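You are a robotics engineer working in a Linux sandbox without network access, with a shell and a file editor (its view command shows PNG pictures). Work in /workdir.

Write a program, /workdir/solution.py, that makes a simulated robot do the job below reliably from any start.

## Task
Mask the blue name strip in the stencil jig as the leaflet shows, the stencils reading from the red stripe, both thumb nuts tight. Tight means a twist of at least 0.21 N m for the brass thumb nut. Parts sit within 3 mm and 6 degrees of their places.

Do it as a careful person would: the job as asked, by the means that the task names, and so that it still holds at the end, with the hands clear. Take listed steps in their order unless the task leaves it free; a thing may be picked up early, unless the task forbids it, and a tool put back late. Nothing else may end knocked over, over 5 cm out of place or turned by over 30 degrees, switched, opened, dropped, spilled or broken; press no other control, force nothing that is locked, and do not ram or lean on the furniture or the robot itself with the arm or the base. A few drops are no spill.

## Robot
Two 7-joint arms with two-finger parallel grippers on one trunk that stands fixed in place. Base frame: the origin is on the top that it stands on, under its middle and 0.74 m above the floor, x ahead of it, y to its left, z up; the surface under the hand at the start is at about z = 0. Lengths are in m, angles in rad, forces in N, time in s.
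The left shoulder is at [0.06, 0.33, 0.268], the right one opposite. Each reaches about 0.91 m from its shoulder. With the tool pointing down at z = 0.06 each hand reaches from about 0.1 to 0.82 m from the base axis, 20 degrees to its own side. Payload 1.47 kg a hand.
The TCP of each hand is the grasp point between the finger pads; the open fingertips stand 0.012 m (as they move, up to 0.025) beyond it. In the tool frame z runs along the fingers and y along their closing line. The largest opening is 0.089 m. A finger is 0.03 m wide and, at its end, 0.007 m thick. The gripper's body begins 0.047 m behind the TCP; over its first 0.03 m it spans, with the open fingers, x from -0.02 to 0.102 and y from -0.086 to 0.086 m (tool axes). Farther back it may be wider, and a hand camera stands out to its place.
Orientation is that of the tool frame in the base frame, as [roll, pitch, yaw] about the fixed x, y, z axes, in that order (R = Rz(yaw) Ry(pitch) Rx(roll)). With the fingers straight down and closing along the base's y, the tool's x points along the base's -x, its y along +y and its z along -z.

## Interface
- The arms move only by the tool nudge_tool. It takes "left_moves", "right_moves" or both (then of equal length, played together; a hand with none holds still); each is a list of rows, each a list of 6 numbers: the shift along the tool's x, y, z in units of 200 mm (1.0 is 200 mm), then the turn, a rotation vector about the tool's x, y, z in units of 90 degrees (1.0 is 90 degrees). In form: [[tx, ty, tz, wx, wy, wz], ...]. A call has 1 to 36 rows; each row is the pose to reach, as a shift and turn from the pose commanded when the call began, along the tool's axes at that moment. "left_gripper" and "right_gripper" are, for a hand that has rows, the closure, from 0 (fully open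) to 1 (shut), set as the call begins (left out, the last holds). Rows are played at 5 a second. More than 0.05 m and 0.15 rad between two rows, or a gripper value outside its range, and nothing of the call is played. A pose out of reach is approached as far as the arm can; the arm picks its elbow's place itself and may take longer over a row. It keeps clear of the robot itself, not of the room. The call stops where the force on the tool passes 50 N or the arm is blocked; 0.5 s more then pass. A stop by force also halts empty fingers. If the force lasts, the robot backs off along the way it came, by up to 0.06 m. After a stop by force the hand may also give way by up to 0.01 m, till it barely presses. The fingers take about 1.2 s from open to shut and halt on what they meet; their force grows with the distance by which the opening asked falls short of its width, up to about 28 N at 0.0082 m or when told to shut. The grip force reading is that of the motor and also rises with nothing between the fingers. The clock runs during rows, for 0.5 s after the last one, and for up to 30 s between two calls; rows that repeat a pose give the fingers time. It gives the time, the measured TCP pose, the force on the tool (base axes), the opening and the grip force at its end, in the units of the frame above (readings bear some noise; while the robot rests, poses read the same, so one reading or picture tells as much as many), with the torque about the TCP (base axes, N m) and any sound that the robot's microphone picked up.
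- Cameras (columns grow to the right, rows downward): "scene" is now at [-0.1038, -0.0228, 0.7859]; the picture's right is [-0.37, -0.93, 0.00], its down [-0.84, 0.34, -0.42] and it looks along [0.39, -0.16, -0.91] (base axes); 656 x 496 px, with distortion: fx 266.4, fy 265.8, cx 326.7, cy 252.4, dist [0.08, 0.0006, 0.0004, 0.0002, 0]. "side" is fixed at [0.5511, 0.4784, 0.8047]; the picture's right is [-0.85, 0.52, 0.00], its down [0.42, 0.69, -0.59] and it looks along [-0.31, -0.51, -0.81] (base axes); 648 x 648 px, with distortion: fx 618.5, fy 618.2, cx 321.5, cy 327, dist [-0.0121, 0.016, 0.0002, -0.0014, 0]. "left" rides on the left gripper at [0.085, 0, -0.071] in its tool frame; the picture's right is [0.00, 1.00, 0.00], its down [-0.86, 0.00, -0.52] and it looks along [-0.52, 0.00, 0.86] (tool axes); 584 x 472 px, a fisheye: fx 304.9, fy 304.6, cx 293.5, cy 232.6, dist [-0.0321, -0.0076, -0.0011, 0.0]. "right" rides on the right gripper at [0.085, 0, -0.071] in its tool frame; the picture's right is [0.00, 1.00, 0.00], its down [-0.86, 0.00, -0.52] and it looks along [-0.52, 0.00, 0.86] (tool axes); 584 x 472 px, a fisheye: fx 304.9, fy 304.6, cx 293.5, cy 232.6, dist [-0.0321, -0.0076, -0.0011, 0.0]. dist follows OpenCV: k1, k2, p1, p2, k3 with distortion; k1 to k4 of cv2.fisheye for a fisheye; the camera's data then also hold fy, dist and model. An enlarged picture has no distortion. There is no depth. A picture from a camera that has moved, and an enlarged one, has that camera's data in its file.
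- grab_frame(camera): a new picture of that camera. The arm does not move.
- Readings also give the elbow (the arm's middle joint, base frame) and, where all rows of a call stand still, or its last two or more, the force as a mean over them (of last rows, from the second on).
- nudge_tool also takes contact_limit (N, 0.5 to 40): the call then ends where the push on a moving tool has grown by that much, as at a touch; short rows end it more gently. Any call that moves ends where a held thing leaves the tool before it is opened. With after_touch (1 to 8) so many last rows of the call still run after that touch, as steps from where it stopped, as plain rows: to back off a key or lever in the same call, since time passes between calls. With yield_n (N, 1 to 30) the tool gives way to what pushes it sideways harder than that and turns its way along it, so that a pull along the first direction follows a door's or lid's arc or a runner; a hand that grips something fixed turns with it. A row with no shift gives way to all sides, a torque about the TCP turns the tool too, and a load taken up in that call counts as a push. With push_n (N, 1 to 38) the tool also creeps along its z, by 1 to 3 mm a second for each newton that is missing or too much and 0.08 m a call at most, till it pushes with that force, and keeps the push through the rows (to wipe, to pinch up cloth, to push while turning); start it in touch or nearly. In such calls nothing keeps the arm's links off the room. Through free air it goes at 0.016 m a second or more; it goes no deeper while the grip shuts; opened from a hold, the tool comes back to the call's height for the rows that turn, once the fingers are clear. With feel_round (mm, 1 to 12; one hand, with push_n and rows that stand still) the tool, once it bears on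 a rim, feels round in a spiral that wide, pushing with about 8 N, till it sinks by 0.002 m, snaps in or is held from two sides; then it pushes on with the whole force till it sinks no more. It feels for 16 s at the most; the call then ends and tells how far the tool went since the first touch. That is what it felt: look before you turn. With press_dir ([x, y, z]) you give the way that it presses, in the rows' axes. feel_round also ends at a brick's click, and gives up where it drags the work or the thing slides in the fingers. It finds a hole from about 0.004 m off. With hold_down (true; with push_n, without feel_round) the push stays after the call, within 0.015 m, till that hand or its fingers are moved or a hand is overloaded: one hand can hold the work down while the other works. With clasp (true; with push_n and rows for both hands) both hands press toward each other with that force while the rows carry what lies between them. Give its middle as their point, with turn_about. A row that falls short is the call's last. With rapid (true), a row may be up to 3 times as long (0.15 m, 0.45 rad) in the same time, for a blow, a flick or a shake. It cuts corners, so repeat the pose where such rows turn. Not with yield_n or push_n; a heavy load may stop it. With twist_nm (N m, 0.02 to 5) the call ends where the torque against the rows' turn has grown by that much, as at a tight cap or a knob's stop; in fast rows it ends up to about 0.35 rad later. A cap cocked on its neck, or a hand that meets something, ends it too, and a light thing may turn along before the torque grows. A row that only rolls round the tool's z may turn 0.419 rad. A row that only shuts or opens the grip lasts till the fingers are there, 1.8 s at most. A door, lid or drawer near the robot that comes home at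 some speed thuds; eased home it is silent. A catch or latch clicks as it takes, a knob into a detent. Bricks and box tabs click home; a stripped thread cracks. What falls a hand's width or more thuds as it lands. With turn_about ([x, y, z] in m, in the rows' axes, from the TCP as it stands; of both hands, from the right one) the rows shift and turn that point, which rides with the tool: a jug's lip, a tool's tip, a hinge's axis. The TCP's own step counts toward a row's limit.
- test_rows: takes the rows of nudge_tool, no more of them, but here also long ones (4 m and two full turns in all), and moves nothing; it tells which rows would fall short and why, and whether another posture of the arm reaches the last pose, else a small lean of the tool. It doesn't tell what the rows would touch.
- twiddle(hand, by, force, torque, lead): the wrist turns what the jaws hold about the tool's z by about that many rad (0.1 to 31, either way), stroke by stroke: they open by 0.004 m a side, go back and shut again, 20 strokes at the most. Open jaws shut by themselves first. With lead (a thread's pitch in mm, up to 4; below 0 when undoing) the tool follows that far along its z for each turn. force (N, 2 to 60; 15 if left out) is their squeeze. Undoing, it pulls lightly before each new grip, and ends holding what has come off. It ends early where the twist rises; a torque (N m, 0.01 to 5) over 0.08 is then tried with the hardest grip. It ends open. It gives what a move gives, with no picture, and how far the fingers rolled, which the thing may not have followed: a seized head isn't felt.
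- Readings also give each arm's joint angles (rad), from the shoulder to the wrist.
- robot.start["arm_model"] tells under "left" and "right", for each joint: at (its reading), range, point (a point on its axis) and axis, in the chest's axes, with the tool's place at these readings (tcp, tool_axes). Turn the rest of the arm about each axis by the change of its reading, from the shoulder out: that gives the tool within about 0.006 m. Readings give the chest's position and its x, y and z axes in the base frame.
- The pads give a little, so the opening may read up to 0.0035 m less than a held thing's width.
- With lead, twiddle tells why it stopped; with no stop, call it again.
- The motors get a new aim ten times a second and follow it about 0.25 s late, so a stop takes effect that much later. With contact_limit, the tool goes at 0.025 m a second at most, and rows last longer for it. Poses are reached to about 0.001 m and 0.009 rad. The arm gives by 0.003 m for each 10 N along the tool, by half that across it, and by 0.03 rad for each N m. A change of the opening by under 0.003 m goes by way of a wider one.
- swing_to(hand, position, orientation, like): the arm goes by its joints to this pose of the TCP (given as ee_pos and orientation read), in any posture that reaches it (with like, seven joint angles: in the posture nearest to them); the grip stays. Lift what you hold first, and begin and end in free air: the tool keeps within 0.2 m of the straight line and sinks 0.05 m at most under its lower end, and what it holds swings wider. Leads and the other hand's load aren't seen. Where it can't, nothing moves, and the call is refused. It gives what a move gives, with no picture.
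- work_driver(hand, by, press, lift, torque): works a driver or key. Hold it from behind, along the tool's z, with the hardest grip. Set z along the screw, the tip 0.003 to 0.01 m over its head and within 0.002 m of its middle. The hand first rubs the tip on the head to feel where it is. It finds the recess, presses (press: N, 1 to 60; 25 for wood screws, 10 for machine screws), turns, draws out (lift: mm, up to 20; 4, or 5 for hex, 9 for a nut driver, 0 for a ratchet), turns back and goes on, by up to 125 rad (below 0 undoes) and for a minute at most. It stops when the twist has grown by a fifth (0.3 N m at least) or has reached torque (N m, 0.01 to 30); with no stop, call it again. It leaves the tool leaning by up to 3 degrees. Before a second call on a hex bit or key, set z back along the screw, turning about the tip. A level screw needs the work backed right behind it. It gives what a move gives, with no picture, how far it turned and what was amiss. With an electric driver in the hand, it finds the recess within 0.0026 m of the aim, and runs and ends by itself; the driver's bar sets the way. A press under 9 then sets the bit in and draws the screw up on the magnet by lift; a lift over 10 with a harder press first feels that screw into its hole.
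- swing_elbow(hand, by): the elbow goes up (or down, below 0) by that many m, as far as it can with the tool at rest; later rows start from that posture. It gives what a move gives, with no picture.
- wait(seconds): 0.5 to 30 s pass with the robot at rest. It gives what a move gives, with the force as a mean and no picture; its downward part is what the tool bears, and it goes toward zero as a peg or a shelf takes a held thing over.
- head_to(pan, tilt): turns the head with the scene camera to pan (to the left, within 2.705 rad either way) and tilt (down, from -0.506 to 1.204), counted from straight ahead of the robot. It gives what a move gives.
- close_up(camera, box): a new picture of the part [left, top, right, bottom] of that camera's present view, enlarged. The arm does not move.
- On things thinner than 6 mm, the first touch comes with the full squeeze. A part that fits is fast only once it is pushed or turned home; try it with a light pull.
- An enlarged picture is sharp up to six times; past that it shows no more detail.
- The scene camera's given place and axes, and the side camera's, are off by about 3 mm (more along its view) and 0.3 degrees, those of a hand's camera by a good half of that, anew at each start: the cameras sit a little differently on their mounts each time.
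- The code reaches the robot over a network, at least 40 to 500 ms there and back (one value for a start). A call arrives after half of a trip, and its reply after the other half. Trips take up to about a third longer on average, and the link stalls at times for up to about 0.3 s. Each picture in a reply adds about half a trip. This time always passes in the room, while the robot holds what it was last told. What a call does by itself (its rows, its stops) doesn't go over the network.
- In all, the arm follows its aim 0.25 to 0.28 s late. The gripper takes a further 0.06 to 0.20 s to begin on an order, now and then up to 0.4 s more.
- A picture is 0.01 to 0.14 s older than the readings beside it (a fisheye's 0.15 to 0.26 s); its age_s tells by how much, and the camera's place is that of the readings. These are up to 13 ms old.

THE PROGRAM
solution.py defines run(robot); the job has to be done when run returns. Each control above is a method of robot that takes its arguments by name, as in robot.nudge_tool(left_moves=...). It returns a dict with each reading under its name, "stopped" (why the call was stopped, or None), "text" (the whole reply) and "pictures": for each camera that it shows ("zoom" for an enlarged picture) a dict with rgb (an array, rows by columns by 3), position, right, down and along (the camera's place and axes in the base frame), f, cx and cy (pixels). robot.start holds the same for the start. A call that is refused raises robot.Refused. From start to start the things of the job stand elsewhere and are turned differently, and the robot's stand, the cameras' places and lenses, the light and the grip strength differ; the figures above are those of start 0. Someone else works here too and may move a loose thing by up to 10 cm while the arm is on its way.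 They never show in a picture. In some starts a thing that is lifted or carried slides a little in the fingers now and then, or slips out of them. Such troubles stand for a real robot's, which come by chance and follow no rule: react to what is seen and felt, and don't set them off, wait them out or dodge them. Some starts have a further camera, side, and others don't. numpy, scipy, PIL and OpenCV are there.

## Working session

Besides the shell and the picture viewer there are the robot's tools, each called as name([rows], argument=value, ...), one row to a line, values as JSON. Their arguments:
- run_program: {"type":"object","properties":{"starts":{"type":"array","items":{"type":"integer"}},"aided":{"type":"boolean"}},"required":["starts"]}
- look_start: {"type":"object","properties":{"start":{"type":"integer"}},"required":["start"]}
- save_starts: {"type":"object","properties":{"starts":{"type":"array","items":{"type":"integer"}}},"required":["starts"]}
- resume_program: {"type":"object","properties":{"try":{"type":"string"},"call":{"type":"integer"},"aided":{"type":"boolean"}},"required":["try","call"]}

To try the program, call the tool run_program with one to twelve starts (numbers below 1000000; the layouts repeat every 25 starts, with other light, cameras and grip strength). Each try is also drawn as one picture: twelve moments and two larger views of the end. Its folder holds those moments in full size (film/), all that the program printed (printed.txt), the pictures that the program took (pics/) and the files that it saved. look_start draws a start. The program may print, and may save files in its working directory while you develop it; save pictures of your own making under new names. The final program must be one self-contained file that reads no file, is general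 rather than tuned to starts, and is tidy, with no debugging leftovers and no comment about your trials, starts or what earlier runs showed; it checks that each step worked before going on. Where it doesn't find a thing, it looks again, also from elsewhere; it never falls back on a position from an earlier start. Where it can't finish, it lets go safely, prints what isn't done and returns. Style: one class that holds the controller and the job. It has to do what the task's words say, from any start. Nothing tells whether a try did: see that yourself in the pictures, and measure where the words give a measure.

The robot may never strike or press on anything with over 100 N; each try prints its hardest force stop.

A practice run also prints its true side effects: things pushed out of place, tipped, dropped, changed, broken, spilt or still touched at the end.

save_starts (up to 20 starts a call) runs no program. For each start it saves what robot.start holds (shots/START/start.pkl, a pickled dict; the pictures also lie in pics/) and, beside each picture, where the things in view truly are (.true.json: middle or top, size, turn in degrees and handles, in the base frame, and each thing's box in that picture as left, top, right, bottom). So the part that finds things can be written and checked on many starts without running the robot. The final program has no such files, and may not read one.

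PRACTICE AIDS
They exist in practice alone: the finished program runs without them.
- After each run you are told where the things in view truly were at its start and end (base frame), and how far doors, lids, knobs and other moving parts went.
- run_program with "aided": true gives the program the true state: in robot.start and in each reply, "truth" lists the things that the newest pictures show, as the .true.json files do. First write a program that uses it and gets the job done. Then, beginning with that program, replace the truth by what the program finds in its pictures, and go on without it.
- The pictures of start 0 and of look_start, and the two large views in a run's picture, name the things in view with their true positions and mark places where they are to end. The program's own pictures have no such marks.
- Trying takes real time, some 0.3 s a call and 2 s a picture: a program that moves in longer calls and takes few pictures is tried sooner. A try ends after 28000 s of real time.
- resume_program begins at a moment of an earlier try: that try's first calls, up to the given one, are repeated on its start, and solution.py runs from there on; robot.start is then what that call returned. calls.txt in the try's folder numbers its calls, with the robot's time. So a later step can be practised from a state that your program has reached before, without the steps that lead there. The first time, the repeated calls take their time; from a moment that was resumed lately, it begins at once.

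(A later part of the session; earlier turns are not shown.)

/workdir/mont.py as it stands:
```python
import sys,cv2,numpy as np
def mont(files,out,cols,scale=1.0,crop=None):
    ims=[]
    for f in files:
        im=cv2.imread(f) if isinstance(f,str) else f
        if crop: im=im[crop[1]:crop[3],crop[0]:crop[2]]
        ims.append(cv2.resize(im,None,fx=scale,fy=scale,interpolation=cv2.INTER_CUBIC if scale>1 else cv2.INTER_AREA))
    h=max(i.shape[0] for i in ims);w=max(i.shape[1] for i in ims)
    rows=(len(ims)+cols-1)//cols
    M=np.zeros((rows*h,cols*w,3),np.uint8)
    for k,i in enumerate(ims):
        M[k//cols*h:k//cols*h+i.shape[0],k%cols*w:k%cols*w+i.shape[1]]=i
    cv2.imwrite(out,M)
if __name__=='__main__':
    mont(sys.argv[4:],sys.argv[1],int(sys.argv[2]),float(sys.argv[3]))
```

View /workdir/v/a.png

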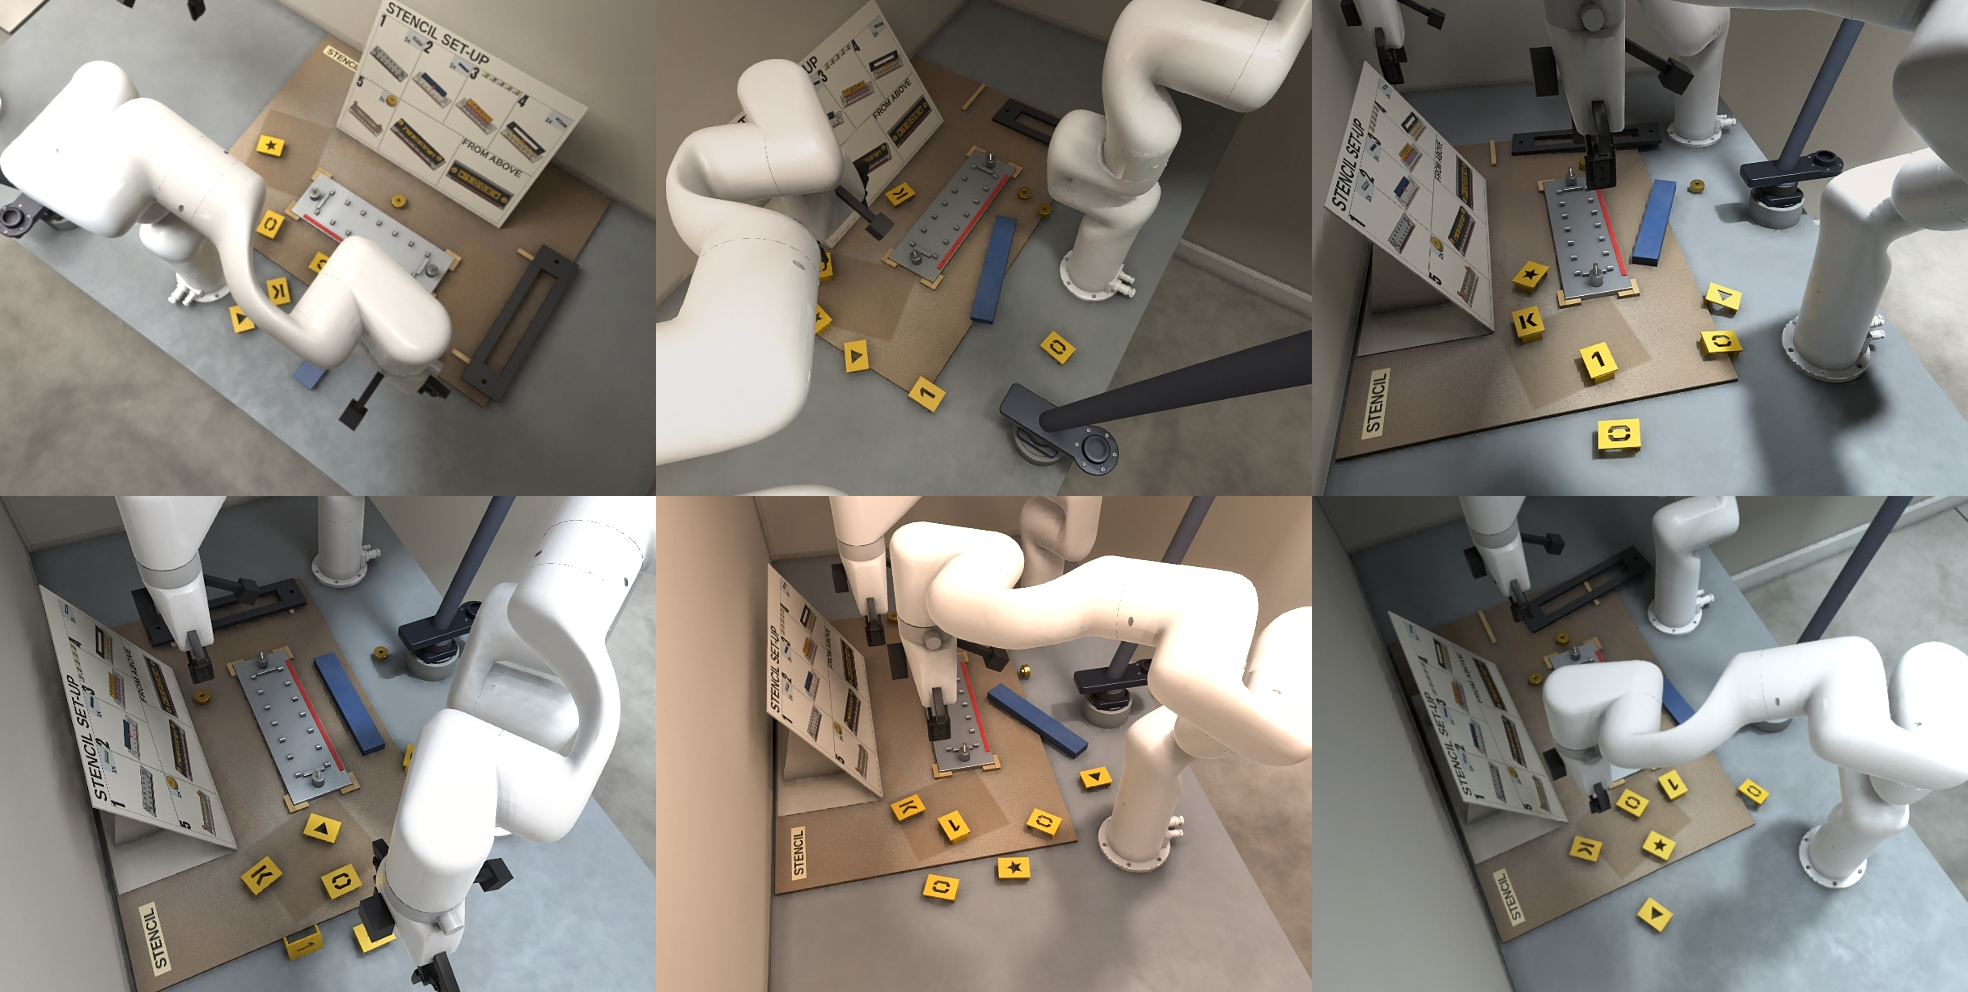

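View /workdir/v/b.png

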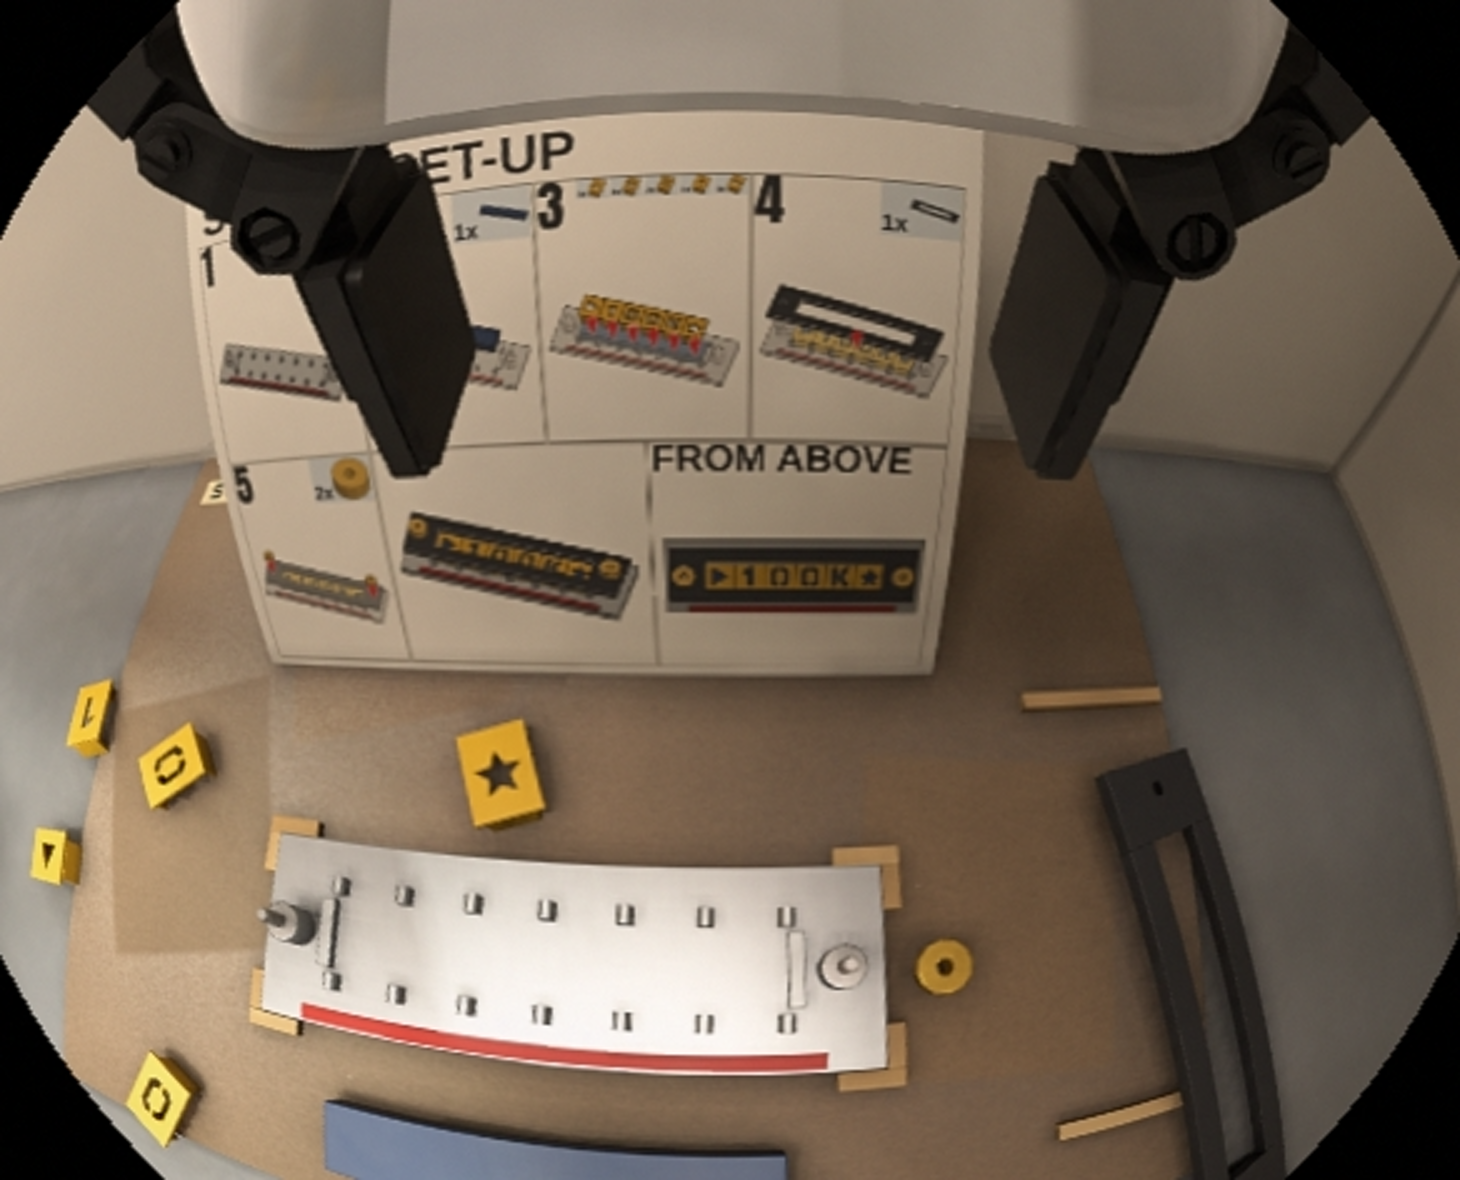

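```bash
cd /workdir; cat > base.py <<'E'
import numpy as np, cv2
from scipy.spatial.transform import Rotation as Rot
def down(yaw=0.0, pitch=0.0):
    return (Rot.from_euler('z',yaw)*Rot.from_euler('y',pitch)*Rot.from_matrix(np.diag([-1.,1,-1]))).as_matrix()
class B:
    def __init__(s, robot):
        s.r=robot; s.last=robot.start
    def pose(s,h):
        return np.array(s.last[h+'_ee_pos']), Rot.from_euler('xyz',s.last[h+'_orientation']).as_matrix()
    def rows(s,h,p,R=None,step=0.045,astep=0.14):
        p0,R0=s.pose(h)
        if R is None: R=R0
        d=R0.T@(np.array(p)-p0); w=Rot.from_matrix(R0.T@R).as_rotvec()
        n=int(max(1,np.ceil(np.linalg.norm(d)/step),np.ceil(np.linalg.norm(w)/astep)))
        return [list(np.r_[d/0.2,w/(np.pi/2)]*(k+1)/n) for k in range(n)]
    def go(s,h,p,R=None,grip=None,step=0.045,astep=0.14,**kw):
        rows=s.rows(h,p,R,step,astep)
        kw[h+'_moves']=rows
        if grip is not None: kw[h+'_gripper']=grip
        s.last=s.r.nudge_tool(**kw)
        return s.last
    def show(s,tag,h):
        l=s.last
        print(tag,'t',l['time_s'],l[h+'_ee_pos'],l[h+'_orientation'],'F',l[h+'_force'],'T',l[h+'_ft_torque'],'w',l[h+'_grip_width'],l[h+'_grip_force'],'stop',l['stopped'])
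E
cat base.py > solution.py; cat >> solution.py <<'E'
def run(robot):
    b=B(robot)
    print([m for m in dir(robot) if not m.startswith('_')])
    r=b.go('right',[0.40,-0.16,0.30],down(0,-0.3)); print(r['text']); print(r.keys(), r['pictures'].keys())
    r=robot.grab_frame(camera='right'); print(r['text']); print(r.keys())
    for box in ([150,50,440,260],[150,150,300,270],[290,150,440,270],[150,50,300,170],[290,50,440,170],[150,250,300,370],[290,250,440,370]):
        r=robot.close_up(camera='right',box=box); print(r['text']); print({k:(v if k!='rgb' else v.shape) for k,v in r['pictures']['zoom'].items()})
    r=b.go('right',[0.30,-0.16,0.15],down(0,0))
    r=robot.grab_frame(camera='right')
    r=b.go('right',[0.33,-0.27,0.10],down(0,0))
    r=robot.grab_frame(camera='right')
    r=b.go('left',[0.36,0.13,0.08],down(0,0))
    r=robot.grab_frame(camera='left')
E
```

```text
(no output)
```

run_program(starts=[0], aided=true)

```text
start 0: the program ran to its end; ended at 10 s after 15 calls; force stops 0; side effects: none; picture: runs/004_start0/film.png
truly, at the start (base frame, m): blue name strip middle [0.202, -0.16, 0.019], turned -90.0 degrees; arrow stencil middle [0.319, 0.231, 0.015], turned -176.0 degrees; one stencil middle [0.434, 0.219, 0.015], turned 106.0 degrees; zero stencil middle [0.405, 0.108, 0.019], turned 36.0 degrees; zero stencil middle [0.182, 0.087, 0.019], turned -117.0 degrees; letter stencil middle [0.108, 0.22, 0.01], turned 41.0 degrees; star stencil middle [0.423, -0.128, 0.019], turned -71.0 degrees; black clamp frame middle [0.262, -0.531, 0.019], turned -168.0 degrees; brass thumb nut middle [0.319, -0.36, 0.018], turned 97.0 degrees; brass thumb nut middle [0.076, -0.158, 0.009], turned -121.0 degrees; stencil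 leaflet middle [0.586, -0.16, 0.142], turned -90.0 degrees; stencil jig middle [0.322, -0.16, 0.036], turned -90.0 degrees; stencil work board middle [0.422, -0.16, 0.009], turned -90.0 degrees
truly, at the end (base frame, m): blue name strip middle [0.202, -0.16, 0.019], turned -90.0 degrees; arrow stencil middle [0.319, 0.231, 0.015], turned -176.0 degrees; one stencil middle [0.434, 0.219, 0.015], turned 106.0 degrees; zero stencil middle [0.405, 0.108, 0.019], turned 36.0 degrees; zero stencil middle [0.182, 0.087, 0.019], turned -117.0 degrees; letter stencil middle [0.108, 0.22, 0.01], turned 41.0 degrees; star stencil middle [0.423, -0.128, 0.019], turned -71.0 degrees; black clamp frame middle [0.262, -0.531, 0.019], turned -168.0 degrees; brass thumb nut middle [0.319, -0.36, 0.018], turned 97.0 degrees; brass thumb nut middle [0.076, -0.158, 0.009], turned -121.0 degrees; stencil jig middle [0.322, -0.16, 0.036], turned -90.0 degrees; stencil work board middle [0.422, -0.16, 0.009], turned -90.0 degrees; stencil leaflet middle [0.586, -0.16, 0.142], turned -90.0 degrees
rce', 'right_ft_torque', 'right_grip_width', 'right_grip_force', 'right_joint angles', 'right_elbow', "right joints allow a turn about the tool's z of", 'chest position', 'chest axes', 'head pan, tilt', 'truth', 'pictures']) dict_keys([])
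taken
dict_keys(['stopped', 'text', 'taken', 'truth', 'pictures'])
1.55 times; it has an f, cx and cy of its own
{'position': array([ 0.2983, -0.1615,  0.3409]), 'right': array([-0.0015,  1.    ,  0.0023]), 'down': array([ 6.664e-01, -7.000e-04,  7.456e-01]), 'along': array([ 0.7456,  0.0027, -0.6664]), 'f': 472.1, 'cx': 288.1, 'cy': 453.0, 'age_s': 0.237, 'rgb': (584, 584, 3)}
3.47 times; it has an f, cx and cy of its own
{'position': array([ 0.2983, -0.1614,  0.3408]), 'right': array([-0.0017,  1.    ,  0.0025]), 'down': array([ 6.664e-01, -7.000e-04,  7.456e-01]), 'along': array([ 0.7456,  0.0029, -0.6664]), 'f': 1058.4, 'cx': 560.6, 'cy': 381.9, 'age_s': 0.235, 'rgb': (584, 584, 3)}
3.45 times; it has an f, cx and cy of its own
{'position': array([ 0.2983, -0.1614,  0.3408]), 'right': array([-0.0017,  1.    ,  0.0024]), 'down': array([ 6.664e-01, -6.000e-04,  7.456e-01]), 'along': array([ 0.7456,  0.0029, -0.6664]), 'f': 1052.5, 'cx': 12.0, 'cy': 381.8, 'age_s': 0.223, 'rgb': (584, 584, 3)}
3.02 times; it has an f, cx and cy of its own
{'position': array([ 0.2983, -0.1614,  0.3408]), 'right': array([-0.0017,  1.    ,  0.0023]), 'down': array([ 6.664e-01, -6.000e-04,  7.456e-01]), 'along': array([ 0.7456,  0.0028, -0.6664]), 'f': 919.3, 'cx': 561.2, 'cy': 745.2, 'age_s': 0.212, 'rgb': (584, 584, 3)}
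2.99 times; it has an f, cx and cy of its own
{'position': array([ 0.2983, -0.1614,  0.3408]), 'right': array([-0.0017,  1.    ,  0.0023]), 'down': array([ 6.664e-01, -5.000e-04,  7.456e-01]), 'along': array([ 0.7456,  0.0028, -0.6664]), 'f': 912.8, 'cx': 12.0, 'cy': 743.9, 'age_s': 0.223, 'rgb': (584, 584, 3)}
3.27 times; it has an f, cx and cy of its own
{'position': array([ 0.2983, -0.1614,  0.3408]), 'right': array([-0.0017,  1.    ,  0.0023]), 'down': array([ 6.664e-01, -5.000e-04,  7.456e-01]), 'along': array([ 0.7456,  0.0028, -0.6664]), 'f': 996.3, 'cx': 560.7, 'cy': -5.3, 'age_s': 0.221, 'rgb': (584, 584, 3)}
3.25 times; it has an f, cx and cy of its own
{'position': array([ 0.2983, -0.1614,  0.3408]), 'right': array([-0.0017,  1.    ,  0.0023]), 'down': array([ 6.664e-01, -6.000e-04,  7.456e-01]), 'along': array([ 0.7456,  0.0028, -0.6664]), 'f': 990.2, 'cx': 12.2, 'cy': -4.8, 'age_s': 0.22, 'rgb': (584, 584, 3)}
```

```bash
cd /workdir; ls -R runs/004_start0 | head -70; head -c 2500 runs/004_start0/printed.txt; cat runs/004_start0/calls.txt | cut -c1-200
```

```text
runs/004_start0:
calls.txt
film
film.png
pics
printed.txt
solution.py

runs/004_start0/film:
00_0s.png
01_0s.png
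02_0s.png
03_5s.png
04_5s.png
05_5s.png
06_5s.png
07_5s.png
08_5s.png
09_10s.png
10_10s.png
11_10s.png

runs/004_start0/pics:
000_left.json
000_left.png
000_right.json
000_right.png
000_scene.json
000_scene.png
000_side.json
000_side.png
002_right.json
002_right.png
003_zoom.json
003_zoom.png
004_zoom.json
004_zoom.png
005_zoom.json
005_zoom.png
006_zoom.json
006_zoom.png
007_zoom.json
007_zoom.png
008_zoom.json
008_zoom.png
009_zoom.json
009_zoom.png
012_right.json
012_right.png
014_right.json
014_right.png
016_left.json
016_left.png
['Refused', 'start']
time_s: 1.4
left_ee_pos: [0.3851, 0.0706, 0.3365]
left_orientation: [3.141, 0.0, 3.142]
left_force: [-0.4, -0.3, -0.4]
left_ft_torque: [-0.01, 0.02, 0.0]
left_grip_width: 0.0889
left_grip_force: 0.1
left_joint angles: [0.696, -0.213, -0.021, 1.955, -0.005, 1.4, -2.463]
left_elbow: [0.0527, 0.337, 0.5644]
right_ee_pos: [0.4003, -0.1608, 0.2992]
right_orientation: [-3.138, 0.295, -3.137]
right_force: [0.4, 0.0, -0.2]
right_ft_torque: [0.02, 0.01, 0.0]
right_grip_width: 0.0887
right_grip_force: 0.1
right_joint angles: [1.286, -0.665, -0.578, 2.382, -0.602, 1.178, -2.178]
right_elbow: [0.0465, -0.4782, 0.5281]
right joints allow a turn about the tool's z of: [6.283, -1.222]
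chest position: [0.0001, -0.0001, 0.268]
chest axes: [[1.0, 0.0, 0.0], [0.0, 1.0, 0.0], [0.0, 0.0, 1.0]]
head pan, tilt: [-0.384, 1.134]
dict_keys(['stopped', 'text', 'time_s', 'left_ee_pos', 'left_orientation', 'left_force', 'left_ft_torque', 'left_grip_width', 'left_grip_force', 'left_joint angles', 'left_elbow', 'right_ee_pos', 'right_orientation', 'right_force', 'right_ft_torque', 'right_grip_width', 'right_grip_force', 'right_joint angles', 'right_elbow', "right joints allow a turn about the tool's z of", 'chest position', 'chest axes', 'head pan, tilt', 'truth', 'pictures']) dict_keys([])
taken
dict_keys(['stopped', 'text', 'taken', 'truth', 'pictures'])
1.55 times; it has an f, cx and cy of its own
{'position': array([ 0.2983, -0.1615,  0.3409]), 'right': array([-0.0015,  1.    ,  0.0023]), 'down': array([ 6.664e-01, -7.000e-04,  7.456e-01]), 'along': array([ 0.7456,  0.0027, -0.6664]), 'f': 472.1, 'cx': 288.1, 'cy': 453.0, 'age_s': 0.237, 'rgb': (584, 584, 3)}
3.47 times; it has an f, cx and cy of its own
{'position': array([ 0.2983, -0.1614,  0.3408]), 'right': array([-0.0017,  1.    ,  0.0025]), 'down': array([ 6.664e-01, -7.000e-04,  7.456e-01]), 'along': array([ 0.7456,  0.0029, -0.6664]), 'f': 1058.4, 'cx': 560.6, 'cy': 381.9, 'age_s': 0.235, 'rgb': (584, 584, 3)}
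3.45 times; it has an f, cx and cy of its own
{'position': array([ 0.2983, -0.1614,  0.3408]), 'right': array([-0.0017,  1.    ,  0.0024]), 'down': array([ 6.664e-01, -6.000e-04,  7.456e-01]), 'along': array([ 0.7456,  0.0029, -0.6664]), 'f': 1052.5, 'cx': 12.0, 'cy': 381.8, 'age_s': 0.223, 'rgb': (584, 584, 3)}
3.02 times; it has an f, cx and cy of its own
{'position': array([ 0.2983, -0.1614,  0.3408]), 'right': array([-0.0017,  1.    ,  0.0023]), 'down': array([ 6.664e-01, -6.000e-04,  7.456e-01 1.4 s nudge_tool
2 1.6 s grab_frame
3 1.9 s close_up
4 2.2 s close_up
5 2.5 s close_up
6 2.8 s close_up
7 3.1 s close_up
8 3.5 s close_up
9 3.8 s close_up
10 5.5 s nudge_tool
11 5.7 s grab_frame
12 7.1 s nudge_tool
13 7.3 s grab_frame
14 9.3 s nudge_tool
15 9.5 s grab_frame
```

View /workdir/runs/004_start0/film.png

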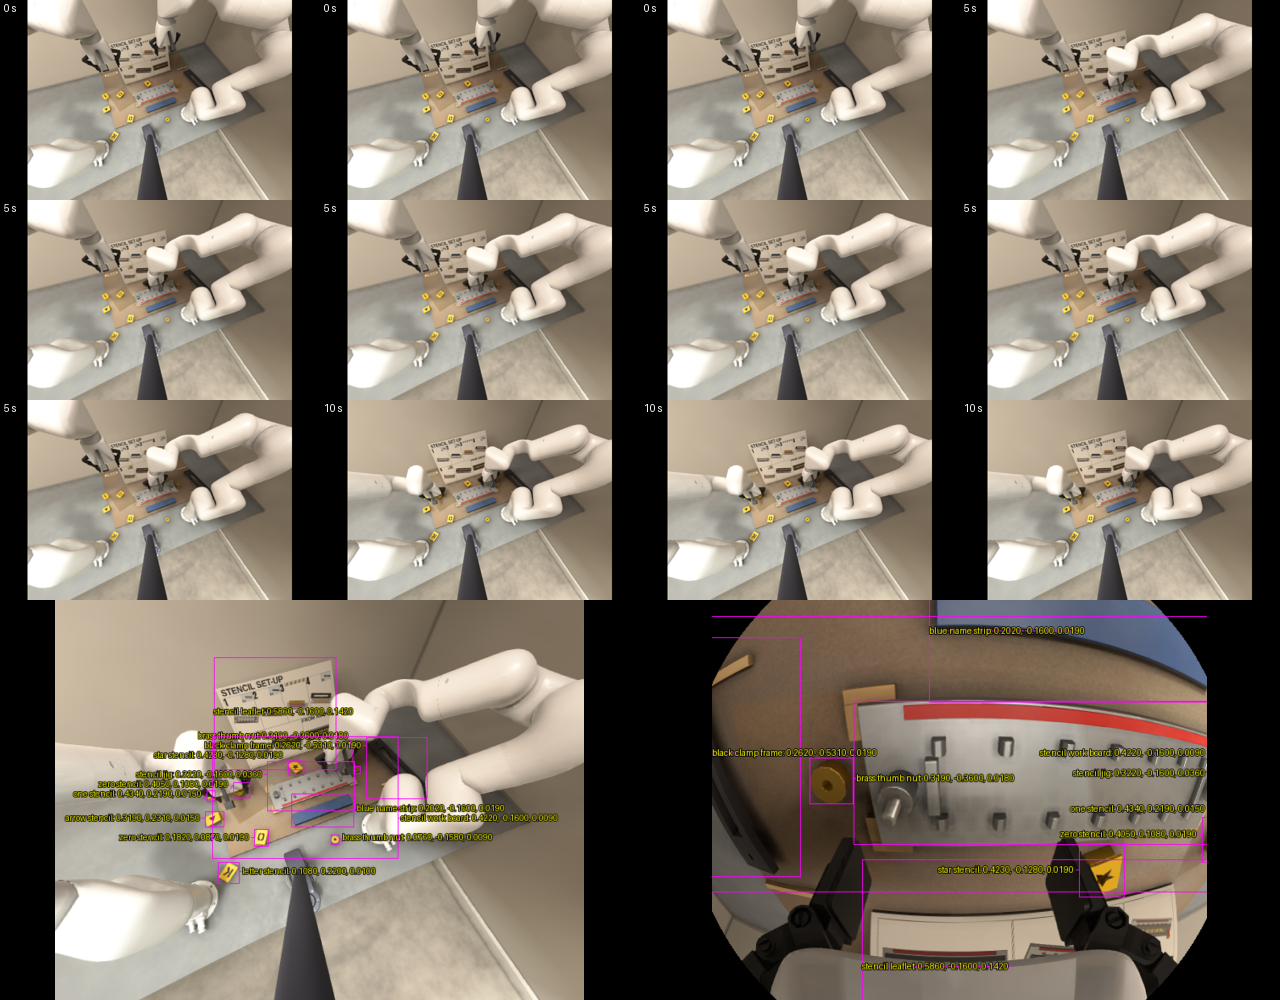

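```bash
cd /workdir; python3 -c "
from mont import *
f=lambda n:cv2.imread('runs/004_start0/pics/%s.png'%n)[::-1,::-1]
mont([f('009_zoom'),f('008_zoom'),f('005_zoom'),f('004_zoom')],'v/a.png',2,1.3)
mont([f('012_right'),f('014_right'),f('016_left'),f('002_right')],'v/b.png',2,1.4)
"
```

```text
(no output)
```

View /workdir/v/a.png

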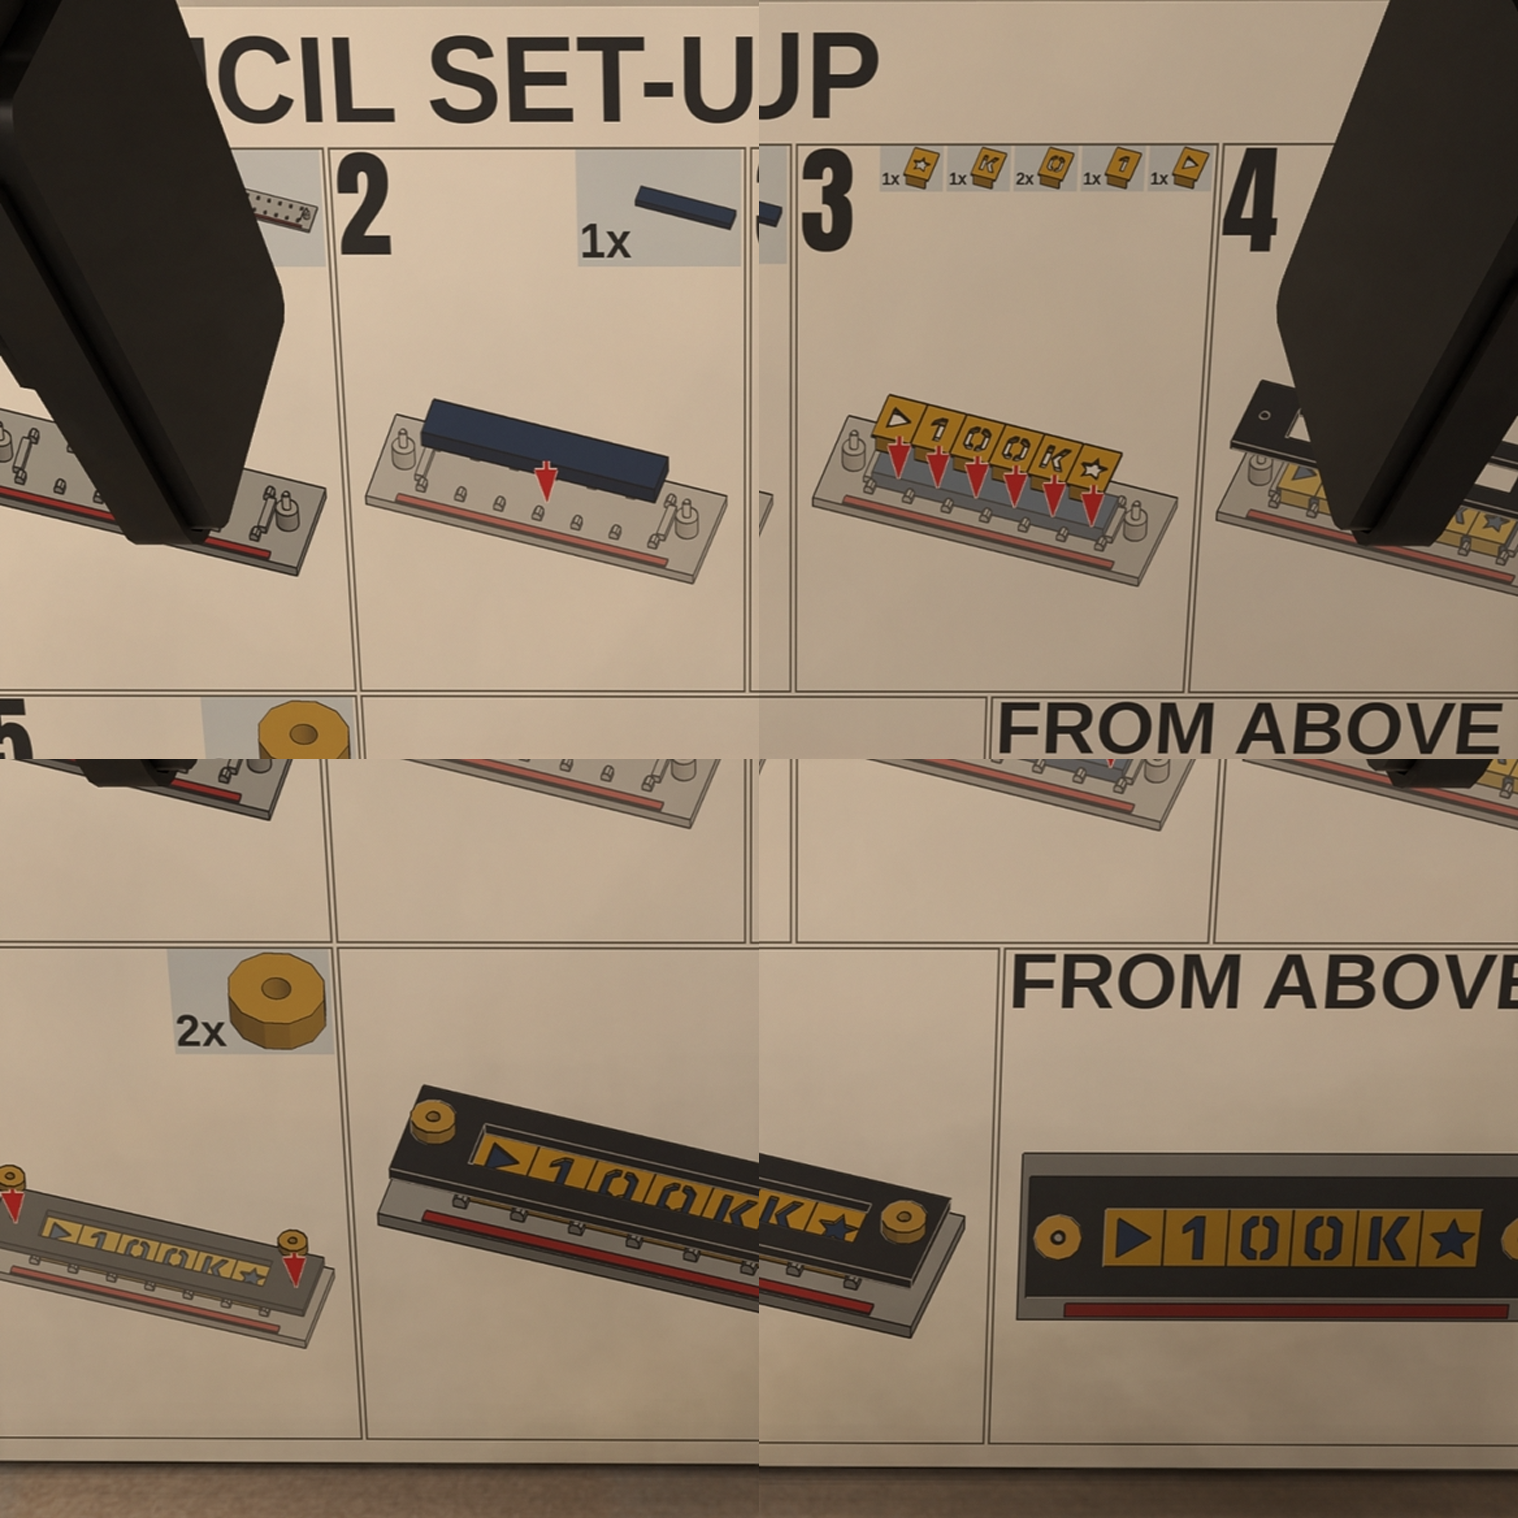

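View /workdir/v/b.png

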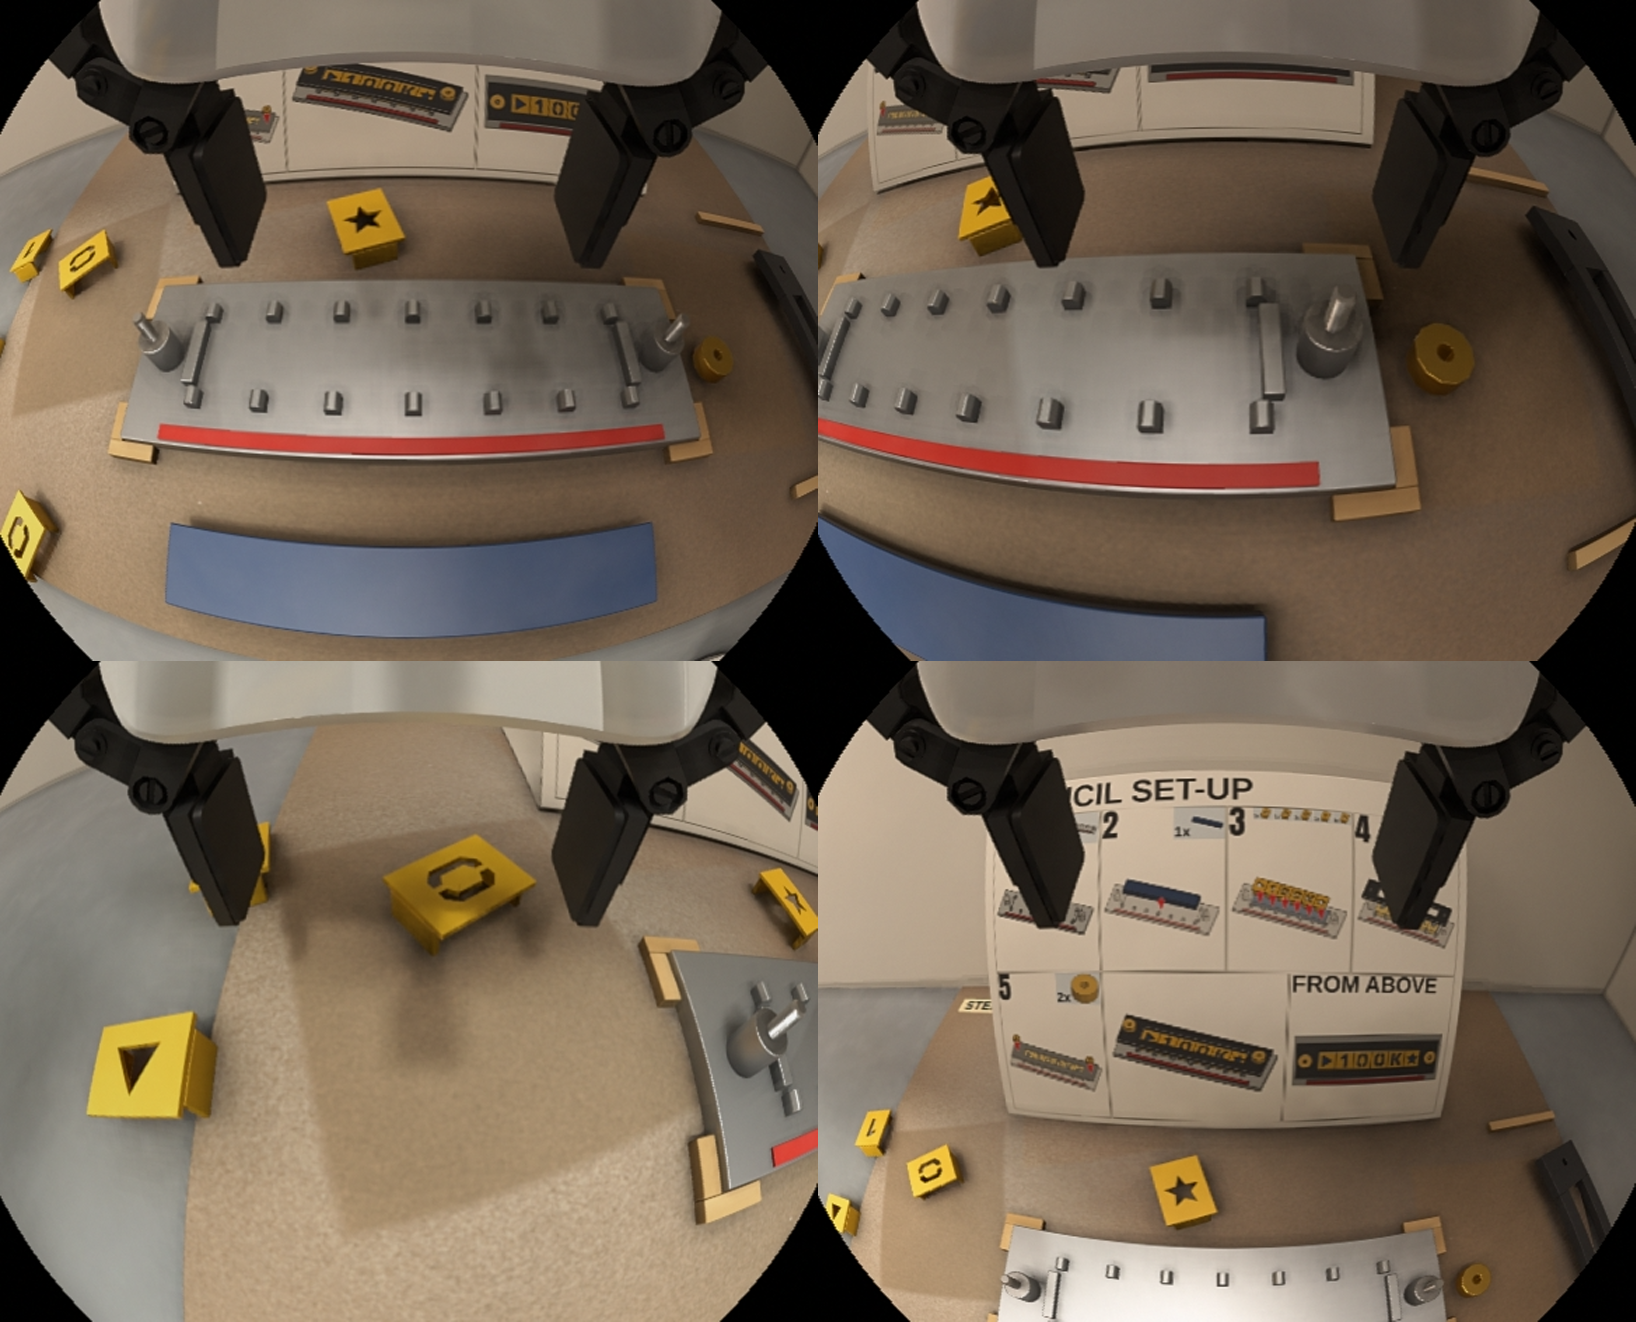

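```bash
cd /workdir; cat > cam.py <<'E'
import numpy as np, cv2, json, glob
class Cam:
    def __init__(s,d,img=None):
        s.p=np.array(d['position'],float); R=np.array([d['right'],d['down'],d['along']],float).T
        u,_,v=np.linalg.svd(R); s.R=u@v
        s.f=d['f']; s.fy=d.get('fy',d['f']); s.cx=d['cx']; s.cy=d['cy']; s.dist=d.get('dist'); s.model=d.get('model'); s.img=img; s.d=d
    def proj(s,P):
        q=(np.asarray(P,float)-s.p)@s.R
        x,y,z=q[...,0],q[...,1],q[...,2]
        if s.model=='fisheye':
            r=np.hypot(x,y)+1e-12; t=np.arctan2(r,z); k=s.dist
            td=t*(1+k[0]*t**2+k[1]*t**4+k[2]*t**6+k[3]*t**8); a,b=x/r*td,y/r*td
        else:
            a,b=x/z,y/z
            if s.model=='radial':
                k=s.dist; r2=a*a+b*b; g=1+k[0]*r2+k[1]*r2**2+k[4]*r2**3
                a,b=a*g+2*k[2]*a*b+k[3]*(r2+2*a*a), b*g+k[2]*(r2+2*b*b)+2*k[3]*a*b
        return np.stack([s.f*a+s.cx,s.fy*b+s.cy],-1)
    def ray(s,uv):
        uv=np.asarray(uv,float); a=(uv[...,0]-s.cx)/s.f; b=(uv[...,1]-s.cy)/s.fy
        if s.model=='fisheye':
            td=np.hypot(a,b)+1e-12; t=td.copy(); k=s.dist
            for _ in range(10): t=td/(1+k[0]*t**2+k[1]*t**4+k[2]*t**6)
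            d=np.stack([a/td*np.sin(t),b/td*np.sin(t),np.cos(t)],-1)
        else:
            if s.model=='radial':
                k=s.dist;a0,b0=a,b
                for _ in range(20):
                    r2=a*a+b*b; g=1+k[0]*r2+k[1]*r2**2; a,b=a0/g,b0/g
            d=np.stack([a,b,np.ones_like(a)],-1); d/=np.linalg.norm(d,axis=-1,keepdims=True)
        return d@s.R.T
    def hit(s,uv,z):
        d=s.ray(uv); return s.p+d*((z-s.p[2])/d[...,2])[...,None]
    def plane(s,o,u,v,w,h,res):
        a,b=np.meshgrid((np.arange(w)-w/2+.5)*res,(np.arange(h)-h/2+.5)*res)
        uv=s.proj(np.array(o)+a[...,None]*np.array(u)+b[...,None]*np.array(v)).astype(np.float32)
        return cv2.remap(s.img,uv[...,0],uv[...,1],cv2.INTER_CUBIC)
def load(stem):
    return Cam(json.load(open(stem+'.json')),cv2.imread(stem+'.png'))
def truth(s):
    T={}
    for f in sorted(glob.glob(f'/workdir/shots/{s%25}/pics/*.true.json')):
        for t in json.load(open(f))['things']: T[(t['name'],tuple(t['centre']))]=t
    return list(T.values())
E
python3 - <<'E'
from cam import *
from mont import mont
ims=[]
for s in range(25):
    j=[t for t in truth(s) if t['name']=='stencil jig'][0]['centre']
    row=[]
    for c in (['right'] if s not in(4,23,17) else ['scene']):
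        C=load(f'shots/{s}/pics/000_{c}')
        im=C.plane([j[0]+0.196,j[1]-0.12,0.055],[0,-1,0],[-0.5,0,-0.866],300,130,0.0006)
        cv2.putText(im,str(s),(2,15),0,.5,(0,0,255)); ims.append(im)
mont(ims,'v/a.png',5)
E
cat base.py > solution.py; cat >> solution.py <<'E'
def zoom(robot,cam,P,size):
    p=robot.grab_frame(camera=cam)['pictures'][cam]
    R=np.array([p['right'],p['down'],p['along']]).T
    for Q in P:
        q=(np.array(Q)-p['position'])@R
        r=np.hypot(q[0],q[1]); t=np.arctan2(r,q[2]); k=p['dist']; td=t*(1+k[0]*t**2+k[1]*t**4+k[2]*t**6)
        u,v=p['f']*td*q[0]/r+p['cx'],p['fy']*td*q[1]/r+p['cy']
        h=size/np.linalg.norm(q)*305/2
        box=[int(max(0,u-h)),int(max(0,v-h)),int(min(584,u+h)),int(min(472,v+h))]
        print(box,robot.close_up(camera=cam,box=box)['text'])
def run(robot):
    b=B(robot)
    b.go('left',[0.35,0.25,0.30])
    # jig right end from above, two opposite yaws and low side views
    b.go('right',[0.39,-0.28,0.11],down(0)); b.show('a','right')
    zoom(robot,'right',[[0.322,-0.285,0.02],[0.322,-0.36,0.02]],0.08)
    b.go('right',[0.39,-0.22,0.11],down(0))
    zoom(robot,'right',[[0.322,-0.22,0.02]],0.10)
    b.go('right',[0.32,-0.20,0.11],down(np.pi/2)); b.show('b','right')
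    zoom(robot,'right',[[0.322,-0.285,0.02]],0.08)
    b.go('right',[0.32,-0.20,0.16],down(0))
    b.go('right',[0.25,-0.28,0.06],down(0,-0.6)); b.show('c','right')
    zoom(robot,'right',[[0.322,-0.29,0.03]],0.07)
    b.go('right',[0.25,-0.28,0.16],down(0))
    b.go('right',[0.45,-0.50,0.12],down(0)); b.show('d','right')
    zoom(robot,'right',[[0.39,-0.503,0.03]],0.10)
    b.go('right',[0.35,-0.53,0.25],down(0)); b.show('d','right')
    zoom(robot,'right',[[0.262,-0.531,0.02]],0.3)
    # stencils from above
    b.go('left',[0.45,0.108,0.10],down(0)); b.show('e','left')
    zoom(robot,'left',[[0.405,0.108,0.02]],0.08)
    b.go('left',[0.405-0.06*np.cos(.63),0.108-0.06*np.sin(.63),0.10],down(0.63));
    b.go('left',[0.405-0.06*np.cos(.63),0.108-0.06*np.sin(.63),0.09],down(0.63,-0.5)); b.show('f','left')
    zoom(robot,'left',[[0.405,0.108,0.02]],0.08)
    b.go('left',[0.38,0.23,0.10],down(0)); b.show('e','left')
    zoom(robot,'left',[[0.319,0.231,0.02]],0.08)
    b.go('left',[0.48,0.219,0.10],down(0)); b.show('e','left')
    zoom(robot,'left',[[0.434,0.219,0.02]],0.08)
    b.go('left',[0.40,0.25,0.30])
    b.go('right',[0.30,-0.2,0.3],down(0))
    b.go('right',[0.44,-0.128,0.16],down(0)); b.show('e','right')
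    zoom(robot,'right',[[0.423,-0.128,0.02]],0.08)
    b.go('right',[0.25,0.1,0.2],down(1.0)); b.show('e','right')
    b.go('right',[0.15,0.17,0.15],down(np.pi/2)); b.show('e','right'); print(b.last['text'])
    robot.grab_frame(camera='right');robot.grab_frame(camera='side')
E
```

```text
(no output)
```

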